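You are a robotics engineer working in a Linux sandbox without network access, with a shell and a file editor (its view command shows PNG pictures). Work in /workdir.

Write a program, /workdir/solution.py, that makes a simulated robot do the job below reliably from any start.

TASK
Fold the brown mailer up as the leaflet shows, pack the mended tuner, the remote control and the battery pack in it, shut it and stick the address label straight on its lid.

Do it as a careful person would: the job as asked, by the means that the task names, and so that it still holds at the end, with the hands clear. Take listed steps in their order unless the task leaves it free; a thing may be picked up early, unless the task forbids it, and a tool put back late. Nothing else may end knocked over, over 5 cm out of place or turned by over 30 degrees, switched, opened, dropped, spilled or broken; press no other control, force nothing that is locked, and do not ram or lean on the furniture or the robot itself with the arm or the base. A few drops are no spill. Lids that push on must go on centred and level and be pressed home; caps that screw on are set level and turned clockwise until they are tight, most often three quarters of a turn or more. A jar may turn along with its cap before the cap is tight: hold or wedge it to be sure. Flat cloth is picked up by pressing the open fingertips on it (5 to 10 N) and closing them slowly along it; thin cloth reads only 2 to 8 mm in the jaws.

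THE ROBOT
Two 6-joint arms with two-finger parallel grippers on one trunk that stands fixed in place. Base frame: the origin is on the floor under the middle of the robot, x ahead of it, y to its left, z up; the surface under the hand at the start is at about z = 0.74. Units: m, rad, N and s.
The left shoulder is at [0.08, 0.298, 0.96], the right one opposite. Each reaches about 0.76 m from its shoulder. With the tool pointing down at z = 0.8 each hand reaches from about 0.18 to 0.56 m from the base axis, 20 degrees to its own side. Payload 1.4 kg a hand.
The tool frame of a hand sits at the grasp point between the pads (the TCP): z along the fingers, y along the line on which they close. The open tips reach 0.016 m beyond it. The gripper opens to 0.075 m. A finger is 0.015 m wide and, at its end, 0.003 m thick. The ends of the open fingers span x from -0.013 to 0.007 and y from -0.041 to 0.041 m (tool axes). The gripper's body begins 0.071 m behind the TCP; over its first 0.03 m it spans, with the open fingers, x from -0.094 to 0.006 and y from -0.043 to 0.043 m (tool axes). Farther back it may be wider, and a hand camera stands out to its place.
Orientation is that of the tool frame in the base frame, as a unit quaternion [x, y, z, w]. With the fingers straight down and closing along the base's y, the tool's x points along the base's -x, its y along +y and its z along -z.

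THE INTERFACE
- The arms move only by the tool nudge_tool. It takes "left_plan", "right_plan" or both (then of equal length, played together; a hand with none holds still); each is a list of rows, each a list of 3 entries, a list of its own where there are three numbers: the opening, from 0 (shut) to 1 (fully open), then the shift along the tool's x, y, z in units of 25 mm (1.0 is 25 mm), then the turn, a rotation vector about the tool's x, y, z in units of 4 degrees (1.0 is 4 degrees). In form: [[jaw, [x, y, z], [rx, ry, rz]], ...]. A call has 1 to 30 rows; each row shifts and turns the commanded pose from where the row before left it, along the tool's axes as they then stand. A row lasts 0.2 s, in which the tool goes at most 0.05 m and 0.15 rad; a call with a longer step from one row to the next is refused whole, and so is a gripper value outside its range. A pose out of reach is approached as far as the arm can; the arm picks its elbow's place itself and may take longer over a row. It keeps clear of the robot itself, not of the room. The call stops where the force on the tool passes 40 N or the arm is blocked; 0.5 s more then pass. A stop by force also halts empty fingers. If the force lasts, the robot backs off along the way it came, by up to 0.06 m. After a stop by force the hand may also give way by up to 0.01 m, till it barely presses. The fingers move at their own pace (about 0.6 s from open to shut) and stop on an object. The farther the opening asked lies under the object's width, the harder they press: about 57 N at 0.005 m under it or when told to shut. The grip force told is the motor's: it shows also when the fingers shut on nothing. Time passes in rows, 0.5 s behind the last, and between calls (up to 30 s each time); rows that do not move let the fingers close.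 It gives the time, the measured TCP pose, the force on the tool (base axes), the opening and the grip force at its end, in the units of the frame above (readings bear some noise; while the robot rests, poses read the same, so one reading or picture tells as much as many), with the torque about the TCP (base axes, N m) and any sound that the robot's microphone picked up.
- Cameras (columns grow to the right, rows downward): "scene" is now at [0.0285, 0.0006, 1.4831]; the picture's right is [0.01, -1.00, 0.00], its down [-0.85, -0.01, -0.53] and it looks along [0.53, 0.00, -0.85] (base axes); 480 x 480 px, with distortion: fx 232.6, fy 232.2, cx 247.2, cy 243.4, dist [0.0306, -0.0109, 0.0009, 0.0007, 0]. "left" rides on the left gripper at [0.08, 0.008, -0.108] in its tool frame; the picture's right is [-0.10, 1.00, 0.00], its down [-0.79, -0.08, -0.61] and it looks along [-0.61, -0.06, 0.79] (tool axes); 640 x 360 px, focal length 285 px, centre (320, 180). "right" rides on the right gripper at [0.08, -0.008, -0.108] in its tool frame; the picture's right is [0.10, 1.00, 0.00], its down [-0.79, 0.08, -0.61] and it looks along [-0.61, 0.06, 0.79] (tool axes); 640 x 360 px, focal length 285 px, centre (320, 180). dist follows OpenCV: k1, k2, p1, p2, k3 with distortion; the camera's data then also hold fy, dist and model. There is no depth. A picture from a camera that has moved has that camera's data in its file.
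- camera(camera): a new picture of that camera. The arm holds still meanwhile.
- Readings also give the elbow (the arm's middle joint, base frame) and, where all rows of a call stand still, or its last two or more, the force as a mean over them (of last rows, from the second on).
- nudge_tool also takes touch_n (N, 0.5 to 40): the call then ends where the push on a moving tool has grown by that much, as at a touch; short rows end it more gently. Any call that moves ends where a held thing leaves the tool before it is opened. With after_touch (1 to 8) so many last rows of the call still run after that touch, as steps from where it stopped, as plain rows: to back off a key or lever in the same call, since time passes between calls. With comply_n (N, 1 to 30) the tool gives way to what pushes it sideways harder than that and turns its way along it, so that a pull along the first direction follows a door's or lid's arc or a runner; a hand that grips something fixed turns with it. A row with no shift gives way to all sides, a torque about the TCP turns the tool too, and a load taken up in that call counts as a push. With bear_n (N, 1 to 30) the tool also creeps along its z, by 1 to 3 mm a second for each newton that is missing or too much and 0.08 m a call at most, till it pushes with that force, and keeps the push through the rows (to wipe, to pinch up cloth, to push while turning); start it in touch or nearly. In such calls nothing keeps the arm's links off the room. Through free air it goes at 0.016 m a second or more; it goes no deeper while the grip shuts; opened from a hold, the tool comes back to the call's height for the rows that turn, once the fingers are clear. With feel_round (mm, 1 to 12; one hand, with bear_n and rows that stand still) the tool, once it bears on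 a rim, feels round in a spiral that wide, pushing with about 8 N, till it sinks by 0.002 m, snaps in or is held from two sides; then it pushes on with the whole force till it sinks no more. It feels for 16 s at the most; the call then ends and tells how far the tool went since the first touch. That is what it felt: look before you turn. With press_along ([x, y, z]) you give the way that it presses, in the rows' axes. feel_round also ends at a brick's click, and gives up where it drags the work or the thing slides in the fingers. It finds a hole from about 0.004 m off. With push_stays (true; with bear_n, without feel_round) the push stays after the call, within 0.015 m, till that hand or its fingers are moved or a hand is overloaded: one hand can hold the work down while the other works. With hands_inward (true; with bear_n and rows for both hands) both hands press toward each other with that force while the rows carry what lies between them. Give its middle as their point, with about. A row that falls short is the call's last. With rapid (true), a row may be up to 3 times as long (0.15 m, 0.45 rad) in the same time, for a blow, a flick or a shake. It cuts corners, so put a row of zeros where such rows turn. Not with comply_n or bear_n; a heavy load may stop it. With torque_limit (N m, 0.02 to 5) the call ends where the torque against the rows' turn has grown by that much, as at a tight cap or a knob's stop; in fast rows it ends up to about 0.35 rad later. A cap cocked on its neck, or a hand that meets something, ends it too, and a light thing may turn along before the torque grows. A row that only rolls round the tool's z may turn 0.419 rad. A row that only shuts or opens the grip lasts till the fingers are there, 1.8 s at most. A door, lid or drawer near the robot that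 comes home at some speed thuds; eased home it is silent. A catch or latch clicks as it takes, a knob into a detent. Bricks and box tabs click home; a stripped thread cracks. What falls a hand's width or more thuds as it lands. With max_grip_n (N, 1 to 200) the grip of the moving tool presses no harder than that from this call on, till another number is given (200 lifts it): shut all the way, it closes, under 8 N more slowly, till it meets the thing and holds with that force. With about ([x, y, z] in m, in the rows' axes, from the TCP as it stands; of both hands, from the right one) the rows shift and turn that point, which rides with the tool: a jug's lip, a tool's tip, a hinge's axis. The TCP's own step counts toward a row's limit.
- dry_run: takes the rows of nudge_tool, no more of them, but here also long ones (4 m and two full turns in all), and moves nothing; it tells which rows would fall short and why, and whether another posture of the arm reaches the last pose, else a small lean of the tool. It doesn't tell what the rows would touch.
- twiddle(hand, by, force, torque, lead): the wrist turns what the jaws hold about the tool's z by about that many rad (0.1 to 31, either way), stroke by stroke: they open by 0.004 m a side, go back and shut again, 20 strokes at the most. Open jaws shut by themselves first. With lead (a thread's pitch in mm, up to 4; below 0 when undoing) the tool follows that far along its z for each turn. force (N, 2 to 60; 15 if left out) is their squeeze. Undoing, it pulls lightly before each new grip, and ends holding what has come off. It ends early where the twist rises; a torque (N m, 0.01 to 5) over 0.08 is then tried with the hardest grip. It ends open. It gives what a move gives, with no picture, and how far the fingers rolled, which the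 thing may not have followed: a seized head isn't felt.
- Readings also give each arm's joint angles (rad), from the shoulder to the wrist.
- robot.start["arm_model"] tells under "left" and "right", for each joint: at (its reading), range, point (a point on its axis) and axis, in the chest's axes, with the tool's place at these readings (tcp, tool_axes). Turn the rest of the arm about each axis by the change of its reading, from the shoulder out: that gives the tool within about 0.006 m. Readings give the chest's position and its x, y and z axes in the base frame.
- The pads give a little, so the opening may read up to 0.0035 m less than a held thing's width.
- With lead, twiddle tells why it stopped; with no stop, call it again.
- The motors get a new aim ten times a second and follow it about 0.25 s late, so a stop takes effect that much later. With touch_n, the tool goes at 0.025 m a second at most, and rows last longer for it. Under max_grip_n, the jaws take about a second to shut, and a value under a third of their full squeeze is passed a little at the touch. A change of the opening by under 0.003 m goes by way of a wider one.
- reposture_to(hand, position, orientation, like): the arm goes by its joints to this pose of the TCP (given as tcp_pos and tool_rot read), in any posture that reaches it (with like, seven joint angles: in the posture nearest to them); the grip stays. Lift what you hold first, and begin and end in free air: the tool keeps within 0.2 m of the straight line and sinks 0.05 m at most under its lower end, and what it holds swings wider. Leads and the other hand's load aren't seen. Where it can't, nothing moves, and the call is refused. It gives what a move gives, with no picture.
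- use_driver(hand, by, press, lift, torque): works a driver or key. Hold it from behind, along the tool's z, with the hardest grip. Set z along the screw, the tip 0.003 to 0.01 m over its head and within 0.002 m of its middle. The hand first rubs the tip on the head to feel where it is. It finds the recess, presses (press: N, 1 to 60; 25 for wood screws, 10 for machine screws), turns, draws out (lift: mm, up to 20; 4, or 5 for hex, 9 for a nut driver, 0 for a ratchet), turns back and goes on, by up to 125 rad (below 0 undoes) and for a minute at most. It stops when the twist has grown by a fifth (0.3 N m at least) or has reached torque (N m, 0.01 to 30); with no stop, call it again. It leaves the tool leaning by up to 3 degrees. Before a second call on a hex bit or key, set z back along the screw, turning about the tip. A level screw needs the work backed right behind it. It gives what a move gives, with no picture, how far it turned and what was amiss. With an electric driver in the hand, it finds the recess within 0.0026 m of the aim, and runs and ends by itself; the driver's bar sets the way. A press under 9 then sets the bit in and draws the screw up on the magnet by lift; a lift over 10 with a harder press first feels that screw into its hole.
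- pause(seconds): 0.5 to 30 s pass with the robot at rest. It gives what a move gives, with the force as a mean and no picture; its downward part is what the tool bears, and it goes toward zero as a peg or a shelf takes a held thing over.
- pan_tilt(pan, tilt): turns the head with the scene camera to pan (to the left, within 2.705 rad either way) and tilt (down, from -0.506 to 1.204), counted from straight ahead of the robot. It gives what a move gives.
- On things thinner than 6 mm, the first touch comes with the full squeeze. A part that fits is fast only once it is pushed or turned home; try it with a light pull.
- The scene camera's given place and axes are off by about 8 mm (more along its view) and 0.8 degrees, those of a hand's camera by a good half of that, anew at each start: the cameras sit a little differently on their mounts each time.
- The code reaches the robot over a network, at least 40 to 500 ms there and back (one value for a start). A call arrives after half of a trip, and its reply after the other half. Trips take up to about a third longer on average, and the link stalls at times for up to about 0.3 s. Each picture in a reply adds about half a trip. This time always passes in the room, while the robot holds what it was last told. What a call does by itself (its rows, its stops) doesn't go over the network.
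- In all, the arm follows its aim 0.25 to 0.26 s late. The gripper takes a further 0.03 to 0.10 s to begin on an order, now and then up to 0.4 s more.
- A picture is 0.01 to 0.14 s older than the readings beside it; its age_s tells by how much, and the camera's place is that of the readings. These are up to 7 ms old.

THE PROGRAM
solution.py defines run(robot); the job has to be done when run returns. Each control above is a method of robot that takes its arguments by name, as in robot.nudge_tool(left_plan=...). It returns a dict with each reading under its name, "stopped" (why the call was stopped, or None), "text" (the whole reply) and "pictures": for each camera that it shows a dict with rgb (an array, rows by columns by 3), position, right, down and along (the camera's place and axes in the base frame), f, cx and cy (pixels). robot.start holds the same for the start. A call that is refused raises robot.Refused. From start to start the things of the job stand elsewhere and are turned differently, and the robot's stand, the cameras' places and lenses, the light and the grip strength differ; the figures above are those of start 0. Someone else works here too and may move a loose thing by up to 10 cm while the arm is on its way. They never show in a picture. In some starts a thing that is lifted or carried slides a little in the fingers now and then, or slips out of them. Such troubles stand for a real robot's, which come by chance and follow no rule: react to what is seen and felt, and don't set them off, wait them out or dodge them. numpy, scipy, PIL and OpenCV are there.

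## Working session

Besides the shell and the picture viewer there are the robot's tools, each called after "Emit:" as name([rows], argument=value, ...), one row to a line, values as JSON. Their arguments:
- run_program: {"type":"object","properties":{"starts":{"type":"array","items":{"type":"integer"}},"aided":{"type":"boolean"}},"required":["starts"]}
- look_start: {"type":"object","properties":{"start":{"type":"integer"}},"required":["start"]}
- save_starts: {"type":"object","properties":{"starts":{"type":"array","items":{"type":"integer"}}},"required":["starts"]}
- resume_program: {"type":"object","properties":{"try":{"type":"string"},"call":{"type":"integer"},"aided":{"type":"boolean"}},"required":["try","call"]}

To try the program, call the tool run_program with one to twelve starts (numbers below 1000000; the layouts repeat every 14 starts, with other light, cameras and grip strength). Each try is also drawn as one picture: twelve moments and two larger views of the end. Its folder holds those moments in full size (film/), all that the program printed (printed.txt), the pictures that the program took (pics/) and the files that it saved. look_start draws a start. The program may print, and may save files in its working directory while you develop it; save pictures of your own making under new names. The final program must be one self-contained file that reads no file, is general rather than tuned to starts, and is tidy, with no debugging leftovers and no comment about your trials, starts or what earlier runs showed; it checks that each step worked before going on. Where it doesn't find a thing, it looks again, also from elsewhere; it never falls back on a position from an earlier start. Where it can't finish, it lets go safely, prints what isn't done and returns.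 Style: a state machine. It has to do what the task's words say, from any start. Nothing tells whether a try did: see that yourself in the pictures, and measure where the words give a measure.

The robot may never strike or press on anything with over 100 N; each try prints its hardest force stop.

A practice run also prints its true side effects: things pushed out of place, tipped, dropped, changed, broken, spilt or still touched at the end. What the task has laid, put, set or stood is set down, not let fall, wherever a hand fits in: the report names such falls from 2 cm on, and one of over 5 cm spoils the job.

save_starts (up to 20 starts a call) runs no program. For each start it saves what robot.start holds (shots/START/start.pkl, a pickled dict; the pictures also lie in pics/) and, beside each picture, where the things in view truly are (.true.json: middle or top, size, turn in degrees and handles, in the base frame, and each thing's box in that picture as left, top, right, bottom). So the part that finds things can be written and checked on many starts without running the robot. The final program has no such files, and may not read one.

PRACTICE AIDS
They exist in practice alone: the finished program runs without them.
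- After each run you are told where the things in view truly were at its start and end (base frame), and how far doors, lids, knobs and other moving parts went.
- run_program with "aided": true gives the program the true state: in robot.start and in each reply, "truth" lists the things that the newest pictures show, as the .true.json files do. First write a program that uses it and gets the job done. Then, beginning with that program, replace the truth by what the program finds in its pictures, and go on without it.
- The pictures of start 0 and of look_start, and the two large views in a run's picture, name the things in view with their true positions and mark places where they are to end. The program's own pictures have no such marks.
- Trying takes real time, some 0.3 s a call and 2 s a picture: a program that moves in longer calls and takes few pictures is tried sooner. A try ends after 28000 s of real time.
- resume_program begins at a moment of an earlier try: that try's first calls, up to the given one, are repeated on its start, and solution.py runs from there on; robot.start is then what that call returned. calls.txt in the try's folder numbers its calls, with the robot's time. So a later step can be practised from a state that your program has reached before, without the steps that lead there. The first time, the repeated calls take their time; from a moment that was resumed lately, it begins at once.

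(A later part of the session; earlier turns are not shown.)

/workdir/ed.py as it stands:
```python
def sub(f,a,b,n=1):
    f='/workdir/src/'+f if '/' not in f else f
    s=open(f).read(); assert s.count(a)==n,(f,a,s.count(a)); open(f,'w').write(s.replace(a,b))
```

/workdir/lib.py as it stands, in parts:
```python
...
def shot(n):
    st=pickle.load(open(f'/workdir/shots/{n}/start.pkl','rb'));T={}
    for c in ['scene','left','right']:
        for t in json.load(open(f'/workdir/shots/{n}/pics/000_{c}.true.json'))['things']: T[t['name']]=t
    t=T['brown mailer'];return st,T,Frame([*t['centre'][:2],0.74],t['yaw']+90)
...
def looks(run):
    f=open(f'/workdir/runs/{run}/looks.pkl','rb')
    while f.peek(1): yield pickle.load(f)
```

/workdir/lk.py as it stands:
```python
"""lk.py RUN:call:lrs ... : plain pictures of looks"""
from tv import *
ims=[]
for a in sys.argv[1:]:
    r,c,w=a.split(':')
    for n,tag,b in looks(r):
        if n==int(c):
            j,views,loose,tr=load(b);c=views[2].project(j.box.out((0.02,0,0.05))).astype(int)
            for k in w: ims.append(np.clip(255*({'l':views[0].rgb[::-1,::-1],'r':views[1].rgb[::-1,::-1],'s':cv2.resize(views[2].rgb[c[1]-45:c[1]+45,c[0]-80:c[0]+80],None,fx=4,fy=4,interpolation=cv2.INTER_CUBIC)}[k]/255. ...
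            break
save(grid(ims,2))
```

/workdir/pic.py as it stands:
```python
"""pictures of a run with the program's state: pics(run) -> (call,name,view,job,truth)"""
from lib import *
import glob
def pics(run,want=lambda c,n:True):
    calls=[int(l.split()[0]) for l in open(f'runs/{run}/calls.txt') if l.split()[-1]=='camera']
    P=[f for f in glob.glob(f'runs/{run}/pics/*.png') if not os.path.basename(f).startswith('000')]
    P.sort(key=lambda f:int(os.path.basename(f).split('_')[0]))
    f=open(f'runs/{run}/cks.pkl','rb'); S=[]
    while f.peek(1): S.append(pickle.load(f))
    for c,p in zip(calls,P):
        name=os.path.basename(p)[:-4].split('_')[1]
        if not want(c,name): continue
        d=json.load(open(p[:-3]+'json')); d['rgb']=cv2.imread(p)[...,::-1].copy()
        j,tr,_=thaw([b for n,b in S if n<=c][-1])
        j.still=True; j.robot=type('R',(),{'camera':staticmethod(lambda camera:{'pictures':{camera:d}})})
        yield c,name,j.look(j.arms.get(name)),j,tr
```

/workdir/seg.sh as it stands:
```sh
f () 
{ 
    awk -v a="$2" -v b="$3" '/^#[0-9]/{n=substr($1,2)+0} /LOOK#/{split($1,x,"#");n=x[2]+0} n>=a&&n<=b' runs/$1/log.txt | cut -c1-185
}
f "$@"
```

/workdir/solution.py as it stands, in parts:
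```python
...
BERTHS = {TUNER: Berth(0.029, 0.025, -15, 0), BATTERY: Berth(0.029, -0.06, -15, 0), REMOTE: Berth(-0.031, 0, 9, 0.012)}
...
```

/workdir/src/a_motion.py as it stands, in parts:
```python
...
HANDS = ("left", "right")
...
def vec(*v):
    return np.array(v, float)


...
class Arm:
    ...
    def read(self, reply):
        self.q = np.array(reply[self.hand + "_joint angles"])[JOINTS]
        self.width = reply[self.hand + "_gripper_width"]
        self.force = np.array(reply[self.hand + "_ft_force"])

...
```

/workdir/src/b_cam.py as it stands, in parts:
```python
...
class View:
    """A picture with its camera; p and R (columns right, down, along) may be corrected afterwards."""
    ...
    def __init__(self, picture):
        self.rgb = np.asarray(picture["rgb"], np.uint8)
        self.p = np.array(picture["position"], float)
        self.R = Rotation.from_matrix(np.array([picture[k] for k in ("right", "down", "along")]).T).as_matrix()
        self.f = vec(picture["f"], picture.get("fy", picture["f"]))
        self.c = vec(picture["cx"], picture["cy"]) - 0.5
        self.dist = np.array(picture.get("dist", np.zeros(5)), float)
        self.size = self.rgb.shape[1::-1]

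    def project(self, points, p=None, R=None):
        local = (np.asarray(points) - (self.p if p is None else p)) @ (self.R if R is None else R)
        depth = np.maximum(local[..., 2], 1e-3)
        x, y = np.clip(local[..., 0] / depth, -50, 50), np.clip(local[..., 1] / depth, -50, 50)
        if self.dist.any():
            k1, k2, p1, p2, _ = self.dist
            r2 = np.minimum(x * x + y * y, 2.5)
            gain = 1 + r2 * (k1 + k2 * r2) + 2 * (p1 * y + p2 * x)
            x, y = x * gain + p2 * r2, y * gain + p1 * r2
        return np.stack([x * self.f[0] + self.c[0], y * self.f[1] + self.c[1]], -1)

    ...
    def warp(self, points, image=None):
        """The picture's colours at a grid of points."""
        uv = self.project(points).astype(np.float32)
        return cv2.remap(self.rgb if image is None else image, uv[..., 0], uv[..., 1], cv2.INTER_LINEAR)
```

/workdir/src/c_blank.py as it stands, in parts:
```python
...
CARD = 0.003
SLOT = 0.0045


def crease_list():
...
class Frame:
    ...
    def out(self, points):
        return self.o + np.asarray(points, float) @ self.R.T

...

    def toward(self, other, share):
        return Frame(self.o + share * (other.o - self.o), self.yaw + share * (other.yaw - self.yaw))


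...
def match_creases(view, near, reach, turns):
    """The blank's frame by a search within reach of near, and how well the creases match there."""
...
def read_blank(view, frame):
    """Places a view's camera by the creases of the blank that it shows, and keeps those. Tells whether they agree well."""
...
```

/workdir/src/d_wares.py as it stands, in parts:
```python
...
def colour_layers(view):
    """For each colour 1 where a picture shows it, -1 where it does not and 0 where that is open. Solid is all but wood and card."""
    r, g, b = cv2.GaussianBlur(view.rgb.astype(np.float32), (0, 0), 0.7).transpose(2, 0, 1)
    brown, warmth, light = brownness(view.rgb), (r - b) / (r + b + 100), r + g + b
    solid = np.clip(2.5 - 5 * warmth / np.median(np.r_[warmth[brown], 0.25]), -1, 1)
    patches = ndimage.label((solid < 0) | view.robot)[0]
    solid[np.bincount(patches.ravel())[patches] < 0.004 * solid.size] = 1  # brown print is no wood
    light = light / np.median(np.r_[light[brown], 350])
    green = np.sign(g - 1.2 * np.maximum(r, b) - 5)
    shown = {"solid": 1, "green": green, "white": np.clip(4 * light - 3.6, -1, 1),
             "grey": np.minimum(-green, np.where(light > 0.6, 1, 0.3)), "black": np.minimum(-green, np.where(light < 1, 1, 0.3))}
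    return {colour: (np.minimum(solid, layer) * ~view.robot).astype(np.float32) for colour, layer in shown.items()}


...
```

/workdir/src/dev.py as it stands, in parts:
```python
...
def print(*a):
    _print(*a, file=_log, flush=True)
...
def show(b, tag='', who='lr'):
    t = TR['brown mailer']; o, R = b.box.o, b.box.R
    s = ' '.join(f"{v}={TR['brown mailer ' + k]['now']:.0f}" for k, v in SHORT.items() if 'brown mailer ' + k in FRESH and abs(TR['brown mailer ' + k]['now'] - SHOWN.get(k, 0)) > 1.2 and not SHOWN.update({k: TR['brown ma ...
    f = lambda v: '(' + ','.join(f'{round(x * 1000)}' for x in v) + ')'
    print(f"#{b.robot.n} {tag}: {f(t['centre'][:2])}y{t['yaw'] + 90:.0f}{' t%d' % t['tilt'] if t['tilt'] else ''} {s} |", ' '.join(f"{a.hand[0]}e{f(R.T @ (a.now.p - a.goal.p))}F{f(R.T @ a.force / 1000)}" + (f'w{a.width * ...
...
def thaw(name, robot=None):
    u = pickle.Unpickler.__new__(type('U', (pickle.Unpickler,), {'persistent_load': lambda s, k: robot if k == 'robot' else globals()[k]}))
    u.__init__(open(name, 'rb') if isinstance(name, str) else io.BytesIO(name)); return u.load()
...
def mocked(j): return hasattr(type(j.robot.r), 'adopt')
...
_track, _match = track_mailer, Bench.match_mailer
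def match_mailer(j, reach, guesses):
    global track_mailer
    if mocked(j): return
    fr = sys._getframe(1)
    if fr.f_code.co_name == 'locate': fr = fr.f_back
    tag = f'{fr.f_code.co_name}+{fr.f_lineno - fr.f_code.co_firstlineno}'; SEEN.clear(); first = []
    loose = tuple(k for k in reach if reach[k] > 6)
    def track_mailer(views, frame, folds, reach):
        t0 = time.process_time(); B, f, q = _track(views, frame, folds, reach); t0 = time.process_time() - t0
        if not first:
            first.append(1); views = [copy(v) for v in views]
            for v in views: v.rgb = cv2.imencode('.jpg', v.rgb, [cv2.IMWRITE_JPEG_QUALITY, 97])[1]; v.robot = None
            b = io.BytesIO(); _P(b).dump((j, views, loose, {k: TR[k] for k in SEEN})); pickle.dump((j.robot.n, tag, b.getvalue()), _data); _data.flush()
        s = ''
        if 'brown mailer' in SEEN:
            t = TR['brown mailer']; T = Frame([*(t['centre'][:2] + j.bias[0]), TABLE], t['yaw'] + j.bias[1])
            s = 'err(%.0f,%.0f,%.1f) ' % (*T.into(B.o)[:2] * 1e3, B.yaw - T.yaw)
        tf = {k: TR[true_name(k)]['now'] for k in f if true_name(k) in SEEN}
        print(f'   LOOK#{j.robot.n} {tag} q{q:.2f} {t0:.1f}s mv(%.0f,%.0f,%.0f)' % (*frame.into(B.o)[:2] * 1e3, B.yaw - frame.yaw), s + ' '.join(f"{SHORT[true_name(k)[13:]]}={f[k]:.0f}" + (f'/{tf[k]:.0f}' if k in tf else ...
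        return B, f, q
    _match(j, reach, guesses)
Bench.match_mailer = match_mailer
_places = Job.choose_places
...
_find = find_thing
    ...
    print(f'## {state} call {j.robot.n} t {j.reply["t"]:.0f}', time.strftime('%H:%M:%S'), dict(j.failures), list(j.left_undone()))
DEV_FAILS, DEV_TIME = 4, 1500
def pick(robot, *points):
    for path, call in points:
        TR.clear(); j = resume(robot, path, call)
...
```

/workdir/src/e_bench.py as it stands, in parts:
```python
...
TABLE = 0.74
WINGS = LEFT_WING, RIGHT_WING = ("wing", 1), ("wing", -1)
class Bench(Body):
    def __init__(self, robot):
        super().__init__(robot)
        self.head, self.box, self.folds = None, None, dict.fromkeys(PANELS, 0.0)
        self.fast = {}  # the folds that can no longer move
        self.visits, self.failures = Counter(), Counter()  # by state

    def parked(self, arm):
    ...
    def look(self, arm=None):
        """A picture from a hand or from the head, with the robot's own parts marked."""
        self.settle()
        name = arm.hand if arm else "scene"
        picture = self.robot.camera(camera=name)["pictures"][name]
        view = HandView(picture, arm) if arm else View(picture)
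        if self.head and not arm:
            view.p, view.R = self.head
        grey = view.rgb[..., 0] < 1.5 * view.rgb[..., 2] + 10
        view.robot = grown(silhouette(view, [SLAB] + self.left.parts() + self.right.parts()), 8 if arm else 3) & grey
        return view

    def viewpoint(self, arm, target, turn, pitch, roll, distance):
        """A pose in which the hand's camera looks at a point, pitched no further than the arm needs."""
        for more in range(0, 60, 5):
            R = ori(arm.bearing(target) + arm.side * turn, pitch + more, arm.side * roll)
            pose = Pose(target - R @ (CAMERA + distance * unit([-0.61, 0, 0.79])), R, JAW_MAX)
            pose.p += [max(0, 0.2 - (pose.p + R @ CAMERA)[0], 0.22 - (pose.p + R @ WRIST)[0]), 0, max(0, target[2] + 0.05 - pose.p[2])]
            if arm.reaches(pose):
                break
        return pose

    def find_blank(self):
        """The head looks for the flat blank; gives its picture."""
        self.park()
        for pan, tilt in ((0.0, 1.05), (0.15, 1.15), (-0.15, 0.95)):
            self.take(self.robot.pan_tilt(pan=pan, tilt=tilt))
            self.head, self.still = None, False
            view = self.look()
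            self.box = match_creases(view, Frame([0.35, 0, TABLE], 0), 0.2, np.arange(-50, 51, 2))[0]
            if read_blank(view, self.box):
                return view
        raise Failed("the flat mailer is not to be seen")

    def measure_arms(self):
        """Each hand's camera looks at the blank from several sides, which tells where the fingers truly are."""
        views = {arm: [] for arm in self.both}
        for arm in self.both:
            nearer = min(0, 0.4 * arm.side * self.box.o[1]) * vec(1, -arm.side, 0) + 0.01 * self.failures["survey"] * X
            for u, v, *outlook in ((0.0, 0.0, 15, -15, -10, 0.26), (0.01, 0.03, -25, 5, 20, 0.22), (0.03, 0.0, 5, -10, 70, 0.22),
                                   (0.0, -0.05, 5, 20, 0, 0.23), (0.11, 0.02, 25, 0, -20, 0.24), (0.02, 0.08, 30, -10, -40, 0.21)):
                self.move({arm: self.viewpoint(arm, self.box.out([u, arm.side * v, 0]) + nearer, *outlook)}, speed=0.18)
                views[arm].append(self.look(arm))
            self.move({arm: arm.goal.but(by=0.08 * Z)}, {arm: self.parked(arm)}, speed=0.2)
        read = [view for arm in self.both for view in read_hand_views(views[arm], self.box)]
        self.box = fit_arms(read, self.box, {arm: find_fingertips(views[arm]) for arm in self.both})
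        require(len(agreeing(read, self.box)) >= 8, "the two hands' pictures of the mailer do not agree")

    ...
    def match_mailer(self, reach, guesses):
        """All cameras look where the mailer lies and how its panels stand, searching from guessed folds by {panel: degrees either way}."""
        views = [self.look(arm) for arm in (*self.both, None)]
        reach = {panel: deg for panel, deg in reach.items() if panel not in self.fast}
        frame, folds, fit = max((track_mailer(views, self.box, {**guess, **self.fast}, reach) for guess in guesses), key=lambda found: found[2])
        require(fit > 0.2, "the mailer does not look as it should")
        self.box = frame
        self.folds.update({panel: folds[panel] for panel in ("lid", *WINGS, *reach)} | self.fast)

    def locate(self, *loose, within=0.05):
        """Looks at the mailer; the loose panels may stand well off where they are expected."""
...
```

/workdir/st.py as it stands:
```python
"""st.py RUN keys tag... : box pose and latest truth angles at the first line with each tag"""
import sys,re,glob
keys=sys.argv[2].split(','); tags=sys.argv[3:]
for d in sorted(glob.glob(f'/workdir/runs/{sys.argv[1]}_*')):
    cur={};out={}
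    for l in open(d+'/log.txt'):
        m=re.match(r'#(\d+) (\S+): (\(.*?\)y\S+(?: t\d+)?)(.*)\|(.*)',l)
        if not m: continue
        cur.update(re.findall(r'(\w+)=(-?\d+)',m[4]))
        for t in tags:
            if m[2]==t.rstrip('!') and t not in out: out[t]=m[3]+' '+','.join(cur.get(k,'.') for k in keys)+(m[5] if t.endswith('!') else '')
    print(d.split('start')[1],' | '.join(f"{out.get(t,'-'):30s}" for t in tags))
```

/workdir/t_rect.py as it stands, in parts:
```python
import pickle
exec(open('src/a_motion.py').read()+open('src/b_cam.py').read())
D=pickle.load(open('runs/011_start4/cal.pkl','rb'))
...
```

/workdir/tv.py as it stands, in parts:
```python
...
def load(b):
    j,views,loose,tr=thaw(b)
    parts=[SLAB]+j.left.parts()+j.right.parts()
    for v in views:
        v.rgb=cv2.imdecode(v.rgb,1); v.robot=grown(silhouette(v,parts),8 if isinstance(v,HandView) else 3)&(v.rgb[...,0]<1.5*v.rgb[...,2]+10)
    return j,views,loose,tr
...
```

```bash
cd /workdir && cat > wb.py <<'E'
from lib import *
import glob
def starts():
    D={int(d.split('start')[-1]):d for d in sorted(glob.glob('runs/*_start*')) if d.split('start')[-1].isdigit() and os.path.exists(d+'/pics/000_scene.png') and len(open(d+'/calls.txt').read())>0 and 'resum' not in open(d+'/calls.txt').read()[:300]}
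    D|={int(d[6:]):d for d in glob.glob('shots/*')}
    return dict(sorted(D.items()))
def first_view(d,c):
    p=f'{d}/pics/000_{c}.png'; q=json.load(open(p[:-3]+'json')); q['rgb']=cv2.imread(p)[...,::-1].copy(); return q
BOX={n:shot(n)[2] for n in range(14)}
if __name__=='__main__':
  R={c:[] for c in ('scene','left','right')}
  for n,d in starts().items():
    for c in R:
        v=View(first_view(d,c))
        own=(v.warp(np.mgrid[0.06:0.14:9j,-0.2:0.2:41j,0.892:1].reshape(3,-1).T[None])[0] if c=='scene' else v.rgb[310:,180:460].reshape(-1,3)).astype(float)
        card=v.warp(BOX[n%14].out(np.mgrid[-0.1:0.3:41j,-0.09:0.09:19j,0.003:1].reshape(3,-1).T)[None])[0].astype(float)
        g=own.mean(0); card=card[(card[:,0]/g[0]>1.3*card[:,2]/g[2])&(card.sum(1)>1.5*g.sum())]
        if len(card)<40: continue
        k=np.median(card,0); R[c].append([n,g[1],g[0]/g[1],g[2]/g[1],k[1],k[0]/k[1],k[2]/k[1],k[0]/k[2],k[1]/g[1],k[0]/k[1]/(g[0]/g[1]),k[2]/k[1]/(g[2]/g[1])])
  print('own g, r/g, b/g | card g, r/g, b/g, r/b | card over own g, r/g, b/g')
  for c in R:
    A=np.array(R[c]); print(c,len(A)); print(np.percentile(A[:,1:],[0,5,50,95,100],axis=0).round(2)); print('argmin',A[A[:,1:].argmin(0),0].astype(int),'argmax',A[A[:,1:].argmax(0),0].astype(int))
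E
time python3 wb.py
```

```text
own g, r/g, b/g | card g, r/g, b/g, r/b | card over own g, r/g, b/g
scene 85
[[ 48.49   0.86   0.82  99.     1.02   0.61   1.26   1.69   1.14   0.72]
 [ 54.59   0.92   0.9  107.2    1.09   0.67   1.45   1.78   1.17   0.73]
 [ 66.65   0.98   0.97 132.     1.15   0.72   1.6    1.95   1.19   0.74]
 [ 89.56   1.02   1.03 170.8    1.21   0.77   1.79   2.18   1.21   0.76]
 [ 97.51   1.23   1.07 191.     1.44   0.81   2.35   2.23   1.21   0.78]]
argmin [1008   45   76 1016   29   76   29   50   50   21] argmax [48 76 29 48 76 29 76 70 77 50]
left 85
[[ 29.16   0.89   0.75  96.     1.03   0.62   1.31   1.66   1.11   0.69]
 [ 38.76   0.93   0.84 114.2    1.1    0.68   1.45   1.95   1.12   0.75]
 [ 47.99   0.99   0.91 142.     1.15   0.72   1.6    2.85   1.16   0.8 ]
 [ 75.16   1.06   0.98 184.8    1.2    0.77   1.75   3.71   1.2    0.83]
 [ 85.65   1.12   1.11 223.     1.29   0.79   2.06   4.11   1.23   0.85]]
argmin [  77   48 1014   77   48 1014   48   32   72   21] argmax [  34 1014   21    5 1014   48 1014   31 1006 1010]
right 83
[[ 27.13   0.9    0.78 103.     1.06   0.65   1.39   1.8    1.11   0.77]
 [ 34.94   0.93   0.83 114.1    1.1    0.67   1.46   2.06   1.12   0.77]
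 [ 48.74   1.01   0.89 143.     1.16   0.72   1.62   2.9    1.15   0.8 ]
 [ 70.26   1.07   0.96 167.9    1.22   0.75   1.81   3.85   1.2    0.84]
 [ 76.53   1.14   1.   174.     1.29   0.8    1.93   4.01   1.22   0.85]]
argmin [  66   58 1014   66   58 1014   21 1007   46   73] argmax [48 52 21  5 52 21 52 51 66 57]
real	0m3.778s
user	0m3.414s
sys	0m0.267s
```

```bash
cd /workdir && cat > /tmp/e.py <<'E'
import sys; sys.path.insert(0,'/workdir')
from ed import sub
sub('b_cam.py','''        self.rgb = np.asarray(picture["rgb"], np.uint8)
''','''        self.rgb = self.raw = np.asarray(picture["rgb"], np.uint8)
        self.robot = np.zeros(self.rgb.shape[:2], bool)  # where it shows the robot's own parts
''')
sub('b_cam.py','''    def project(self''','''    def balance(self, gain):
        self.rgb = np.minimum(self.raw * gain + 0.5, 255 * min(1, *gain)).astype(np.uint8)

    def project(self''')
open('src/b_cam.py','a').write('''
    def samples(self, points, image):
        """An image's values at those of a grid of points that are in view and not behind the robot."""
        return self.warp(points, image)[self.warp(points, np.float32(~self.robot)) > 0.99]
''')
sub('c_blank.py','''SLOT = 0.0045
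''','''SLOT = 0.0045
CARD_COLOUR = vec(161, 140, 101)
''')
sub('c_blank.py','''    def toward(self, other, share):
        return Frame(''','''    def patch(self, us, vs, z):
        """A level grid of points."""
        return self.out(np.mgrid[us[0]:us[1]:0.005, vs[0]:vs[1]:0.005, z:z + 1].T[0])

    def toward(self, other, share):
        return Frame(''')
sub('e_bench.py','''        self.fast = {}  # the folds that can no longer move
''','''        self.fast = {}  # the folds that can no longer move
        self.gains = dict.fromkeys((*HANDS, "scene"), np.ones(3))  # of red, green and blue, by camera
''')
sub('e_bench.py','''        if self.head and not arm:
''','''        view.balance(self.gains[name])
        if self.head and not arm:
''')
sub('e_bench.py','''    def viewpoint(''','''    def measure_colours(self, camera, views):
        """Takes the colour cast out of a camera's pictures, by the flat blank that some of them show."""
        card = self.box.patch((-0.06, 0.24), (-0.09, 0.09), CARD)
        self.gains[camera] = CARD_COLOUR / np.median(np.vstack([view.samples(card, view.raw) for view in views]), 0)
        for view in views:
            view.balance(self.gains[camera])

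    def viewpoint(''')
sub('e_bench.py','''            self.head, self.still = None, False
            view = self.look()
            self.box = match_creases(view, Frame([0.35, 0, TABLE], 0), 0.2, np.arange(-50, 51, 2))[0]
''','''            self.head, self.box, self.still = None, Frame([0.35, 0, TABLE], 0), False
            view = self.look()
            self.measure_colours("scene", [view])
            self.box = match_creases(view, self.box, 0.2, np.arange(-50, 51, 2))[0]
            self.measure_colours("scene", [view])
''')
sub('e_bench.py','''                views[arm].append(self.look(arm))
''','''                views[arm].append(self.look(arm))
            self.measure_colours(arm.hand, views[arm])
''')
sub('e_bench.py','''        self.folds.update({panel: folds[panel] for panel in ("lid", *WINGS, *reach)} | self.fast)
''','''        self.folds.update({panel: folds[panel] for panel in ("lid", *WINGS, *reach)} | self.fast)
        return views
''')
sub('dev.py','v.robot = None','v.robot = v.raw = None')
sub('dev.py','    _match(j, reach, guesses)\n','    return _match(j, reach, guesses)\n')
sub('dev.py','    if mocked(j): return\n    fr = sys._getframe(1)\n    if fr.f_code.co_name == \'locate\'','    if mocked(j): return []\n    fr = sys._getframe(1)\n    if fr.f_code.co_name == \'locate\'')
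sub('dev.py','DEV_FAILS, DEV_TIME = 4, 1500\n','DEV_FAILS, DEV_TIME = 4, 1500\nJob.gains = dict.fromkeys((*HANDS, "scene"), np.ones(3))\n')
sub('d_wares.py','''    green = np.sign(g - 1.2 * np.maximum(r, b) - 5)
''','''    green = np.sign(g - 1.2 * np.maximum(r, b) - 5)
    plain = np.minimum(-green, np.sign(1.4 * r + 8 - b))
''')
sub('d_wares.py','''"grey": np.minimum(-green, np.where(light > 0.6, 1, 0.3)), "black": np.minimum(-green,''','''"grey": np.minimum(plain, np.where(light > 0.6, 1, 0.3)), "black": np.minimum(plain,''')
E
python3 /tmp/e.py; cat > /tmp/t.py <<'E'
import sys; sys.path.insert(0,'/workdir')
from pic import *
for d in sys.argv[1:]:
  run=os.path.basename(d)
  for c,n,v,j,tr in pics(run,lambda c,n:n=='scene' and 40<c<48):
    s=''
    if not j.head: read_blank(v,j.box)
    for k in range(2):
        if k: j.gains=dict(j.gains); j.measure_colours('scene',[v]); s+=' -> '
        for th in BERTHS:
            F,m=lib._find(v,th,Frame([0.5,0.2,TABLE],0),0.42) if 0 else sys.modules['lib']._find(v,th,Frame([0.5,0.2,TABLE],0),0.42)
            s+=f" {m:.2f}"+('!' if np.linalg.norm(F.o[:2]-tr[th.name]['centre'][:2])>0.025 else '')
    print(run[:3],run[9:],s,j.gains['scene'].round(2)); break
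E
(python3 /tmp/t.py runs/106_* > /tmp/a.txt 2>&1 & python3 /tmp/t.py runs/105_* > /tmp/b.txt 2>&1; wait; cat /tmp/a.txt /tmp/b.txt)
```

```text
106 57  1.46 1.53 1.81 ->  1.43 1.51 1.78 [1.07 1.05 1.04]
106 64  1.49 1.79 1.66 ->  1.44 1.73 1.65 [1.07 1.01 1.  ]
106 68  1.32 1.40 1.86 ->  1.32 1.40 1.85 [0.94 0.93 0.93]
106 70  1.10 1.51 1.76 ->  1.08 1.54 1.75 [1.1  1.11 1.09]
106 71  1.42 1.58 1.76 ->  1.43 1.58 1.78 [0.95 0.93 0.97]
106 72  1.21 1.25 1.81 ->  1.26 1.31 1.87 [0.99 1.02 1.05]
106 73  1.34 1.71 1.82 ->  1.37 1.74 1.86 [1.04 1.06 1.1 ]
106 74  1.16 1.41 1.78 ->  1.24 1.57 1.87 [1.17 1.25 1.28]
106 75  1.21 1.37 1.83 ->  1.23 1.43 1.86 [1.1  1.14 1.15]
106 76  1.15! 0.67! 0.55! ->  1.06 1.31 1.87 [1.07 1.35 1.6 ]
106 77  1.28 1.28 1.18 ->  1.41 1.52 1.27 [1.18 1.25 1.33]
106 81  1.20 1.37 1.77 ->  1.28 1.48 1.84 [0.89 0.93 0.95]
105 56  1.26 1.67 1.86 ->  1.12 1.56 1.77 [1.04 0.95 0.89]
105 57  1.45 1.48 1.81 ->  1.42 1.46 1.78 [1.08 1.05 1.04]
105 58  1.22 1.35 1.85 ->  1.25 1.37 1.84 [0.77 0.77 0.77]
105 59  1.37 1.80 1.85 ->  1.40 1.80 1.87 [0.88 0.89 0.91]
105 61  1.32 1.58 1.88 ->  1.27 1.51 1.85 [0.92 0.89 0.86]
105 62  1.12 1.26 1.75 ->  1.17 1.37 1.84 [1.03 1.07 1.12]
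105 63  1.46 1.69 1.42 ->  1.47 1.69 1.43 [0.98 0.97 1.01]
105 64  1.50 1.79 1.65 ->  1.46 1.72 1.65 [1.07 1.01 1.  ]
105 65  1.10 1.27 1.77 ->  1.15 1.34 1.83 [1.08 1.1  1.16]
105 66  1.31 1.63 1.83 ->  1.31 1.64 1.84 [1.12 1.13 1.13]
105 68  1.31 1.34 1.86 ->  1.31 1.35 1.85 [0.94 0.93 0.93]
105 69  1.47 1.82 1.90 ->  1.43 1.85 1.84 [0.88 0.84 0.8 ]
```

```bash
cd /workdir && bash seg.sh 106_start77 225 295 | cut -c1-175 | grep -v miss | tail -48
```

```text
#225 square_back_wall+18: (439,-10)y4 t1 lw=3 | le(-1,2,-2)F(3,1,-2) re(0,-3,0)F(6,1,7)w2.3
#226 square_back_wall+19: (440,-10)y3 t1 rbe=89 lw=-9 | le(-5,-3,-3)F(-6,1,1)
#227 square_back_wall+20: (439,-10)y3 t1 lw=1 | le(-1,0,-2)F(-3,0,0)
   LOOK#231 square_back_wall+22 q0.38 0.3s mv(2,-2,-1) err(3,-1,0.6) B=90/92 lw=-3/1
#232 square_back_wall+26: (439,-10)y3 t1  | re(-3,0,0)F(5,2,7)w2.3
   LOOK#236 square_back_wall+27 q0.37 0.4s mv(-0,0,-0) err(3,-0,0.4) F=90/90 B=90/92 lw=-3/1
## raise_side call 236 t 396 13:56:10
#237 fold_ear+7: (439,-11)y3  | le(-2,1,-1)F(1,1,-3)
   LOOK#241 fold_ear+8 q0.48 0.3s mv(-5,-2,-1) err(-1,-2,-0.2) B=90/92
#242 fold_ear+9: (438,-11)y3  | le(4,-1,0)F(0,2,4)
#243 fold_ear+10: (438,-14)y2 lfe=172 rfe=89 | le(4,3,-4)F(3,2,2)
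#244 fold_ear+11: (438,-14)y2 lfe=93 | le(-4,0,-2)F(2,-2,-3)
   LOOK#248 fold_ear+13 q0.44 0.3s mv(-1,-3,-1) err(-2,-2,0.1) lfe=93/93
#249 fold_ear+7: (438,-15)y2  | le(0,-1,-1)F(-5,0,2)
   LOOK#253 fold_ear+8 q0.40 0.3s mv(7,0,2) err(6,-0,1.8) B=91/92
#254 fold_ear+9: (438,-15)y2  | le(-2,-2,-3)F(4,0,-3)
#255 fold_ear+10: (441,-17)y0 lbe=172 | le(1,2,-3)F(-5,2,4)
#256 fold_ear+11: (441,-17)y0 lbe=91 | le(2,-2,0)F(1,0,-2)
   LOOK#260 fold_ear+13 q0.39 0.3s mv(-5,-2,-4) err(-2,-1,0.1) T=-4 lbe=91/91
#261 raise_side+19: (441,-17)y1  | le(-3,-3,0)F(3,0,-2)
#262 raise_side+21: (440,-17)y1  | le(-2,-2,-1)F(-4,-2,0)
   LOOK#266 raise_side+22 q0.43 0.2s mv(3,1,0) err(2,0,-0.5) 
#267 raise_side+23: (444,-24)y-2 t15 ro=15 | re(-1,-5,-1)F(5,2,6)w2.3
#268 raise_side+24: (444,-24)y-2 t16  | le(-1,1,-3)F(0,1,2)
#269 raise_side+25: (440,-24)y-1 lo=36 lt=3 li=2 ro=3 | le(8,6,7)F(2,7,4) re(-2,-9,-1)F(-4,-5,14)w2.7
   LOOK#273 raise_side+27 q0.44 0.4s mv(-3,-9,-1) err(-1,-2,0.2) lo=37/36
#274 raise_side+32: (440,-25)y-1 lo=79 lt=-14 li=-12 | le(4,9,6)F(1,10,0)
#275 raise_side+34: (440,-25)y-1 lo=51 lt=-1 li=-1 | le(1,-1,-6)F(-2,0,3)
## roll_side call 275 t 452 13:57:38
#276 roll_side+16: (441,-24)y-1 lo=52 lt=0 | le(-1,-1,-4)F(2,0,-4)
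   LOOK#280 roll_side+17 q0.40 0.3s mv(0,3,0) err(-1,1,0.5) lo=54/52
#281 roll_side+18: (449,-49)y-3 rfe=93 rbe=91 lo=90 lt=-8 li=-12 | le(7,24,-10)F(-1,11,3)
   LOOK#285 roll_side+20 q0.33 2.1s mv(9,-27,-3) err(-1,-1,-0.3) Lid=6 lt=78/-7 lw=3/64
   !! stopped in row 13 (left hand): the force on the tool passed its limit at 40 N (the readings are from after the stop); the commanded pose is now the measured one
#289 roll_side+21: (451,-48)y-3 lbe=94 lt=17 li=10 lw=150 | le(-3,54,18)F(-6,14,16)
#290 roll_side+22: (451,-48)y-3 lfe=95 lbe=95 lt=27 li=5 | le(3,25,18)F(2,3,10)w10.5
#291 roll_side+23: (450,-47)y-3 lt=29 li=10 | le(2,21,14)F(1,4,3)
roll_side: the inner wall did not come down against the ears
## FAILED roll_side
## release call 295 t 479 13:58:49
```

```bash
cd /workdir && sed -n '/def fold_ear/,/def roll_side/p' src/h_sides.py; for r in 105 106; do python3 st.py $r B,Lid,lw,lo,lt,li square_back_wall+26 raise_side+32 roll_side+18; done
```

```text
    def fold_ear(self, arm, wall, to=174):
        """An ear is folded in; it springs back by about half."""
        ear, rest = (wall + " ear", arm.side), 0.53 * (to - 8)
        for _ in range(2):
            now = self.folds[ear]
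            if now > rest - 10:
                return
            self.move(self.beside(arm, 0.0, 0.18, 0.07, 50, 15), self.on_ear(arm, wall, now - 15, 0, 0.08), self.on_ear(arm, wall, now - 30, 0, 0.075), speed=0.15)
            self.locate("back")
            self.move(self.on_ear(arm, wall, now - 30, 0))
            self.move(*[self.on_ear(arm, wall, deg) for deg in np.linspace(now, to, 9)], speed=0.07)
            self.move(*[self.on_ear(arm, wall, deg, load) for deg, load in zip(np.linspace(to, rest - 35, 6), (0.8, 0.6, 0.3, 0, 0, 0))])
            self.folds[ear] = rest
            self.locate(ear)
        require(self.folds[ear] > rest - 18, "an ear does not stay folded")

    def hold_right_ears(self):
        """The right hand folds its ears in and takes both between its fingers, which holds the two walls up."""
        left, right = self.both
        self.fold_ear(right, "front")
        self.fold_ear(right, "back", 130)
        self.move(self.beside(right, -0.005, 0.17, 0.08, 45, 25), self.beside(right, -0.01, 0.13, 0.105, 10, 35, 0.07), self.beside(right, -0.01, 0.112, 0.105, 0, 38, 0.07))
        self.locate("back")
        self.move(self.beside(right, 0.03, 0.11, 0.036, 0, 50, 0.07), speed=0.08)
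        self.move(self.beside(right, 0.032, 0.1, 0.032, 0, 50, EAR_GAP), rest=3, speed=0.012)
        self.move(self.astride(right, EAR_GAP, pitch=52), self.astride(right, EAR_GAP, 6, pitch=54), speed=0.025)
        self.move({left: left.goal.but(jaw=0.04)}, rest=4, max_grip_n=200)
        self.move({left: left.goal.but(self.box.R @ vec(0, 0.03, 0.06))})
        return "square_back_wall"

    def square_back_wall(self):
        """The left hand pulls the wall upright by the lid's wing, the right one clamps its ears, and the lid is bent back out of the sides' way."""
        left, right = self.both

        def round_wing(back, jaw, out=0.0, wing=20):
            return {left: self.by_wing(left, back, self.folds["lid"], wing, 18, jaw, out=out)}

        self.move({left: self.at((-0.02, 0.17, 0.14), ori(-70, 45), 0.06)}, round_wing(self.folds["back"], 0.06, 0.055), speed=0.15)
        self.locate("front", "back")
        require(self.folds["front"] > 78, "the front wall fell back")
        self.move(round_wing(self.folds["back"], 0.06, 0.045), round_wing(self.folds["back"], 0.06, wing=12), speed=0.08)
        self.move(round_wing(84, 0.006, wing=0), {**round_wing(92, 0.006, wing=0), **self.astride(right, EAR_GAP, 8)}, speed=0.04, rest=2)
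        self.folds["back"] = 89
        self.locate("back")
        if self.folds["back"] < 86.5:
            self.move({left: left.goal.but(-min(0.012, 0.12 * cosd(self.folds["back"])) * self.box.R[:, 0])}, speed=0.04)
        self.grip([right], 0.0)
        require(holds(right, ONE_CARD), "the ears are not between the fingers")
        self.move({**self.astride(right, down=9), **round_wing(89, 0.06, 0.012)}, rest=3)
        self.move({left: left.goal.but(0.055 * self.box.R[:, 0])}, speed=0.06)
        self.move(round_wing(89, 0.06, 0.012), round_wing(89, 0.06, 0.055),
                  {left: self.at((0.0, 0.19, 0.15 if self.side_is_up(left) else 0.11), ori(-70, 50, -30))}, speed=0.15)
        self.locate("back")
        if self.box.o[0] - 0.0035 * self.box.yaw < 0.412:  # the left arm would be cramped
            self.slide([right], self.side_place, 3)
            self.locate()
        self.move(self.astride(right, down=9), speed=0.04)
        self.match_mailer({"front": 45, "back": 12}, [self.folds])
        require(min(self.folds["front"], self.folds["back"]) > 80, "the ears do not hold the walls up")
        return "raise_side"

    def raise_side(self):
        """With the ears in, the holding hand tips the mailer so that the other one gets under the side, and raises it."""
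        arm = self.rolling_hand
        s = arm.side

        def hold(lean):
            return self.astride(self.right, down=9, lean=lean) if arm is self.left else self.by_wall(self.left, down=4 if lean else 12, lean=lean)

        def on_outer(deg, lean, radius, load=1.0):
            turn, shift = placement(("outer", s), {("outer", s): deg})
            return {arm: self.at(turn @ vec(-0.01, s * (0.103 + radius), -0.004) + shift, sideways(s, lean, 22), 0.0, load * 0.14 / radius * turn[:, 2])}

        if self.side_is_up(arm):
            self.move(self.beside(arm, 0.02, 0.26, 0.15, 35, 20), self.beside(arm, 0.0, 0.24, 0.06, 60, 22), on_outer(28, 65, 0.075, 0))
            self.move(on_outer(55, 70, 0.06, 0), speed=0.06)
            self.folds["outer", s] = 54
            return "roll_side"
        self.fold_ear(arm, "front")
        self.fold_ear(arm, "back")
        self.move(self.beside(arm, 0.0, 0.18, 0.085, 45, 20))
        for lean in (14, 17):
            self.move(self.beside(arm, 0.03, 0.268, 0.1, 28, 20))
            self.locate()
            self.move(hold(lean), speed=0.05)
            self.move(self.beside(arm, 0.03, 0.268, 0.05, 28, 20), self.beside(arm, 0.02, 0.225, 0.048, 40, 22), speed=0.06)
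            self.move({**hold(10), **self.beside(arm, 0.0, 0.185, 0.042, 58, 22)}, {**hold(0), **on_outer(42, 68, 0.065)}, speed=0.05)
            self.folds["outer", s] = 38
            self.locate(("outer", s))
            if self.side_is_up(arm):
                break
            self.move(self.beside(arm, 0.03, 0.268, 0.06, 40, 20))
        require(self.side_is_up(arm), "the finger did not get under the side")
        self.move(on_outer(58, 68, 0.06), on_outer(75, 70, 0.056), on_outer(88, 70, 0.056), speed=0.05)
        require(np.linalg.norm(arm.now.p - arm.goal.p) < 0.03, "the side does not come up")
        self.move(on_outer(55, 70, 0.06, 0), speed=0.06)
        self.folds["outer", s] = 54
        return "roll_side"

    def roll_side(self):
56 (446,7)y2 87,-8,3,1,.,.        | (446,2)y2 87,-8,3,90,0,-0      | (446,2)y2 87,-8,3,90,69,12    
57 -                              | -                              | -                             
58 (436,-19)y3 t1 89,-2,2,0,.,.   | (427,-28)y3 89,-2,2,90,-0,-0   | (428,-28)y3 89,-2,2,90,69,12  
59 (425,-42)y-1 88,-1,3,1,.,.     | (416,-54)y-1 88,-1,3,90,0,0    | (416,-54)y-1 88,-1,3,90,63,13 
61 (448,-44)y-3 t1 90,-6,-5,1,.,. | (434,-54)y-1 90,-6,3,88,-0,-0  | (434,-54)y-1 90,-6,3,90,69,12 
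62 (458,117)y2 88,-1,2,1,.,.      | (461,111)y-1 88,-1,2,90,1,1    | (461,111)y-1 88,-1,2,90,56,13 
63 (443,-6)y4 t1 90,-1,0,1,.,.    | (440,-21)y1 90,-1,0,90,0,0     | (440,-20)y1 90,-1,0,90,67,12  
64 (450,-14)y2 90,-11,2,0,.,.     | (445,-24)y2 90,-11,2,90,0,0    | (446,-24)y2 90,-11,2,90,68,12 
65 (437,118)y-2 88,0,0,1,.,.      | (432,109)y-1 88,0,0,90,0,-1    | (432,109)y-1 88,0,0,90,66,13  
66 (443,58)y-1 t1 88,-4,1,0,.,.   | (437,51)y-1 88,-4,1,89,1,1     | (437,51)y-1 88,-4,1,90,56,13  
68 (434,-49)y-7 t1 92,-9,2,0,.,.  | (433,-59)y-12 92,-9,-1,86,-1,. | (433,-59)y-12 92,-9,-1,90,58,17
69 (430,57)y-1 89,-9,-2,0,.,.     | (419,47)y-1 89,-9,-2,90,-0,-0  | (419,47)y-1 89,-9,-2,90,64,12 
57 (429,33)y0 t1 86,-6,3,0,.,.    | (416,24)y2 86,-6,3,88,-0,-0    | (416,24)y2 86,-6,3,90,63,13   
64 (444,-13)y3 90,-9,3,0,.,.      | (441,-22)y4 90,-9,3,90,0,0     | (441,-21)y4 90,-9,3,90,65,13  
68 (434,-47)y-2 t2 90,-12,1,1,.,. | (424,-60)y-3 90,-12,1,87,0,0   | (424,-60)y-3 90,-12,1,90,65,13
70 (445,6)y2 t1 92,-6,-2,0,.,.    | (441,-6)y1 92,-6,-2,88,-0,.    | (442,-6)y1 92,-6,-2,90,60,15  
71 (440,37)y4 t1 92,-6,-2,1,.,.   | (432,26)y5 92,-6,-2,87,-0,-0   | (432,27)y5 92,-6,-5,90,27,48  
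72 (438,-21)y-1 91,-5,-0,2,.,.    | (425,-33)y1 91,-5,-0,88,0,0    | (424,-32)y1 91,-5,-0,90,64,13 
73 (436,-38)y6 t1 91,-12,-3,0,.,. | (426,-47)y7 91,-8,-3,89,.,.    | (426,-47)y7 91,-8,-3,90,60,13 
74 (437,5)y6 t1 89,-11,1,1,.,.    | (429,-4)y6 89,-11,1,90,-0,-0   | (429,-3)y6 89,-11,1,90,68,12  
75 (460,-48)y-2 88,-6,4,1,.,.     | (469,-59)y-9 88,-5,4,87,-1,-1  | (469,-58)y-8 88,-5,4,90,71,11 
76 (447,94)y4 t1 90,-8,-1,1,.,.   | (447,89)y0 90,-6,-1,90,-1,-1   | (448,89)y0 90,-6,-1,90,64,13  
77 (439,-10)y3 t1 92,0,1,1,.,.    | (440,-25)y-1 92,0,1,79,-14,-12 | (449,-49)y-3 92,0,1,90,-8,-12 
81 (437,-26)y-7 90,-8,3,1,.,.     | (428,-34)y-4 90,-8,3,87,-0,.   | (429,-33)y-4 90,-8,3,90,66,12 
```

```bash
cd /workdir && sed -n '/def by_wing/,/^$/p' src/g_walls.py; for r in 105_start65 105_start62 105_start63 106_start77 106_start64 106_start68; do echo $r; grep -E "square_back_wall\+(11|13|15|18|19|22)[: ]" runs/$r/log.txt | head -6 | cut -c1-150 | sed 's/square_back_wall//'; done
```

```text
    def by_wing(self, arm, back, lid, wing, slant, jaw=0.0, push=(0, 0, 0), out=0.0, u=0.192):
        """A pinch on the hand's own wing of the lid, the fingers slanting toward the wall."""
        s, out = arm.side, out - 0.014
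        pose = self.on(("wing", s), {"back": back, "lid": lid, ("wing", s): wing},
                       (u + out * sind(slant), s * (0.135 + out * cosd(slant)), CARD / 2), ori(-s * (90 + slant), 90, -s * 90), jaw)
        return pose.but(push=self.box.R @ vec(*push))

105_start65
#265 +11: (436,119)y0 B=88 rfe=91 lw=3 | le(3,-2,-1)F(4,1,-2)w6.4 re(1,1,-1)F(-1,-4,11)w9.9
   LOOK#269 +13 q0.38 0.4s mv(-1,-0,1) err(1,0,1.0) B=88/88 T=9
#271 +18: (435,120)y0 t1 lw=3 | le(0,-1,0)F(3,2,-1) re(-1,4,-2)F(3,1,16)w2.6
#272 +19: (435,119)y0 t1 rfe=90 lw=-7 | le(-4,0,-1)F(-7,-1,1)
   LOOK#277 +22 q0.41 0.6s mv(1,-0,-2) err(3,0,-0.5) B=87/88 T=4
105_start62
#220 +11: (454,118)y6 F=90 B=88 lw=6 | le(0,0,-3)F(5,3,-1)w5.4 re(6,-1,1)F(-1,-3,10)w9.5
   LOOK#224 +13 q0.46 0.6s mv(-1,1,0) err(-1,0,-1.3) B=89/88 lw=-2/6
#226 +18: (457,117)y3 lw=4 | le(0,-2,1)F(3,1,-1) re(6,-3,0)F(1,-3,12)w2.0
#227 +19: (458,117)y3 Lid=-1 lw=0 | le(-1,-1,-1)F(-5,-1,0)
   LOOK#232 +22 q0.39 0.5s mv(3,-2,-1) err(-2,-0,0.6) B=87/89
105_start63
#234 +11: (440,-4)y7 F=92 B=88 rfe=90 rbe=84 lw=4 | le(0,2,-4)F(4,2,-1)w5.1 re(0,-1,-1)F(-3,-2,12)w9.1
   LOOK#238 +13 q0.47 0.5s mv(-4,1,1) err(1,-1,-0.2) B=86/88 lw=-8/4
#239 +15: (439,-3)y7 B=90 | le(1,3,-4)F(4,1,-1)w4.9
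#241 +18: (441,-3)y6 t1  | le(-1,0,-1)F(3,1,-2) re(0,-1,-1)F(5,2,6)w2.0
#242 +19: (441,-4)y6 t1 lw=-11 | le(-5,-4,-3)F(-5,1,1)
   LOOK#247 +22 q0.42 0.5s mv(2,-1,-2) err(3,-2,-0.7) B=89/90 lw=-5/0
106_start77
#218 +11: (440,-8)y5 F=92 B=89 rfe=88 rbe=81 lw=4 | le(0,2,-5)F(3,1,-2)w6.2 re(1,-3,-1)F(-1,-1,11)w9.4
   LOOK#222 +13 q0.45 0.3s mv(-4,1,1) err(-1,-1,-0.7) B=86/89 lw=-4/4
#223 +15: (440,-8)y5 B=92 | le(1,2,-4)F(5,1,-1)w6.2
#225 +18: (439,-10)y4 t1 lw=3 | le(-1,2,-2)F(3,1,-2) re(0,-3,0)F(6,1,7)w2.3
#226 +19: (440,-10)y3 t1 rbe=89 lw=-9 | le(-5,-3,-3)F(-6,1,1)
   LOOK#231 +22 q0.38 0.3s mv(2,-2,-1) err(3,-1,0.6) B=90/92 lw=-3/1
106_start64
#220 +11: (443,-13)y4 F=89 B=88 lw=4 | le(0,2,-6)F(6,1,-1)w5.7 re(-1,1,0)F(-1,-2,10)w9.3
   LOOK#224 +13 q0.48 0.4s mv(-3,4,2) err(1,3,-0.3) B=86/88 lw=-4/4
#225 +15: (441,-12)y5 B=90 rfe=90 | le(2,2,-5)F(7,3,-2)w5.9
#227 +18: (444,-13)y3 lw=3 | le(0,1,-3)F(4,0,-1) re(-1,-1,-1)F(-2,-2,14)w2.1
#228 +19: (444,-13)y3 lw=-4 | le(-3,-2,-4)F(-6,-1,0)
   LOOK#233 +22 q0.43 0.3s mv(2,-3,-0) err(2,0,0.3) B=89/91 lw=-3/3
106_start68
#195 +11: (430,-42)y2 t3 B=85 rfe=83 rbe=76 ro=3 lw=5 | le(0,2,-7)F(6,2,-2)w6.2 re(-2,-7,-2)F(-1,-2,11)w9.5
   LOOK#199 +13 q0.42 0.4s mv(-4,3,1) err(0,-1,-0.9) B=83/85 lw=-1/5
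#200 +15: (429,-42)y3 t2 B=88 | le(3,3,-4)F(4,1,-2)w6.2
#202 +18: (433,-44)y0 t2 rbe=89 lw=4 | le(-1,0,1)F(4,1,-2) re(-3,-3,-2)F(5,0,7)w2.4
#203 +19: (433,-44)y0 t1 Lid=-12 lw=-6 | le(-5,-3,-3)F(-6,-1,1)
   LOOK#208 +22 q0.43 0.3s mv(-0,-3,-2) err(-2,-2,-0.7) B=88/90
```

```bash
cd /workdir && python3 - <<'E'
import sys; sys.path.insert(0,'/workdir')
from tv import *
for n,tag,b in looks('106_start77'):
    if 222<=n<=286:
        j,views,loose,tr=thaw(b); print(n,tag,'est before: B%.0f Lid%.0f lw%.0f'%(j.folds['back'],j.folds['lid'],j.folds[LEFT_WING]),{k[13:]:tr[k]['now'] for k in tr if k[13:] in('lid','back wall','left lid wing')})
E
python3 lk.py 106_start77:285:lrs 106_start77:280:l
```

```text
222 square_back_wall+13 est before: B89 Lid2 lw-3 {'left lid wing': 3.5, 'back wall': 89.2}
231 square_back_wall+22 est before: B86 Lid6 lw-4 {'left lid wing': 1.4, 'back wall': 92.0}
236 square_back_wall+27 est before: B90 Lid4 lw-3 {'left lid wing': 1.4, 'back wall': 92.0}
241 fold_ear+8 est before: B90 Lid4 lw-3 {'back wall': 91.9}
248 fold_ear+13 est before: B90 Lid3 lw-2 {'back wall': 91.9}
253 fold_ear+8 est before: B90 Lid2 lw-1 {'left lid wing': 1.4, 'back wall': 92.0}
260 fold_ear+13 est before: B91 Lid2 lw-1 {'left lid wing': 1.4, 'back wall': 92.0}
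266 raise_side+22 est before: B89 Lid4 lw-2 {'left lid wing': 1.4, 'back wall': 92.0}
273 raise_side+27 est before: B91 Lid2 lw1 {'back wall': 92.1}
280 roll_side+17 est before: B91 Lid2 lw3 {'back wall': 92.1}
285 roll_side+20 est before: B92 Lid1 lw3 {'left lid wing': 63.6, 'back wall': 92.1}
```

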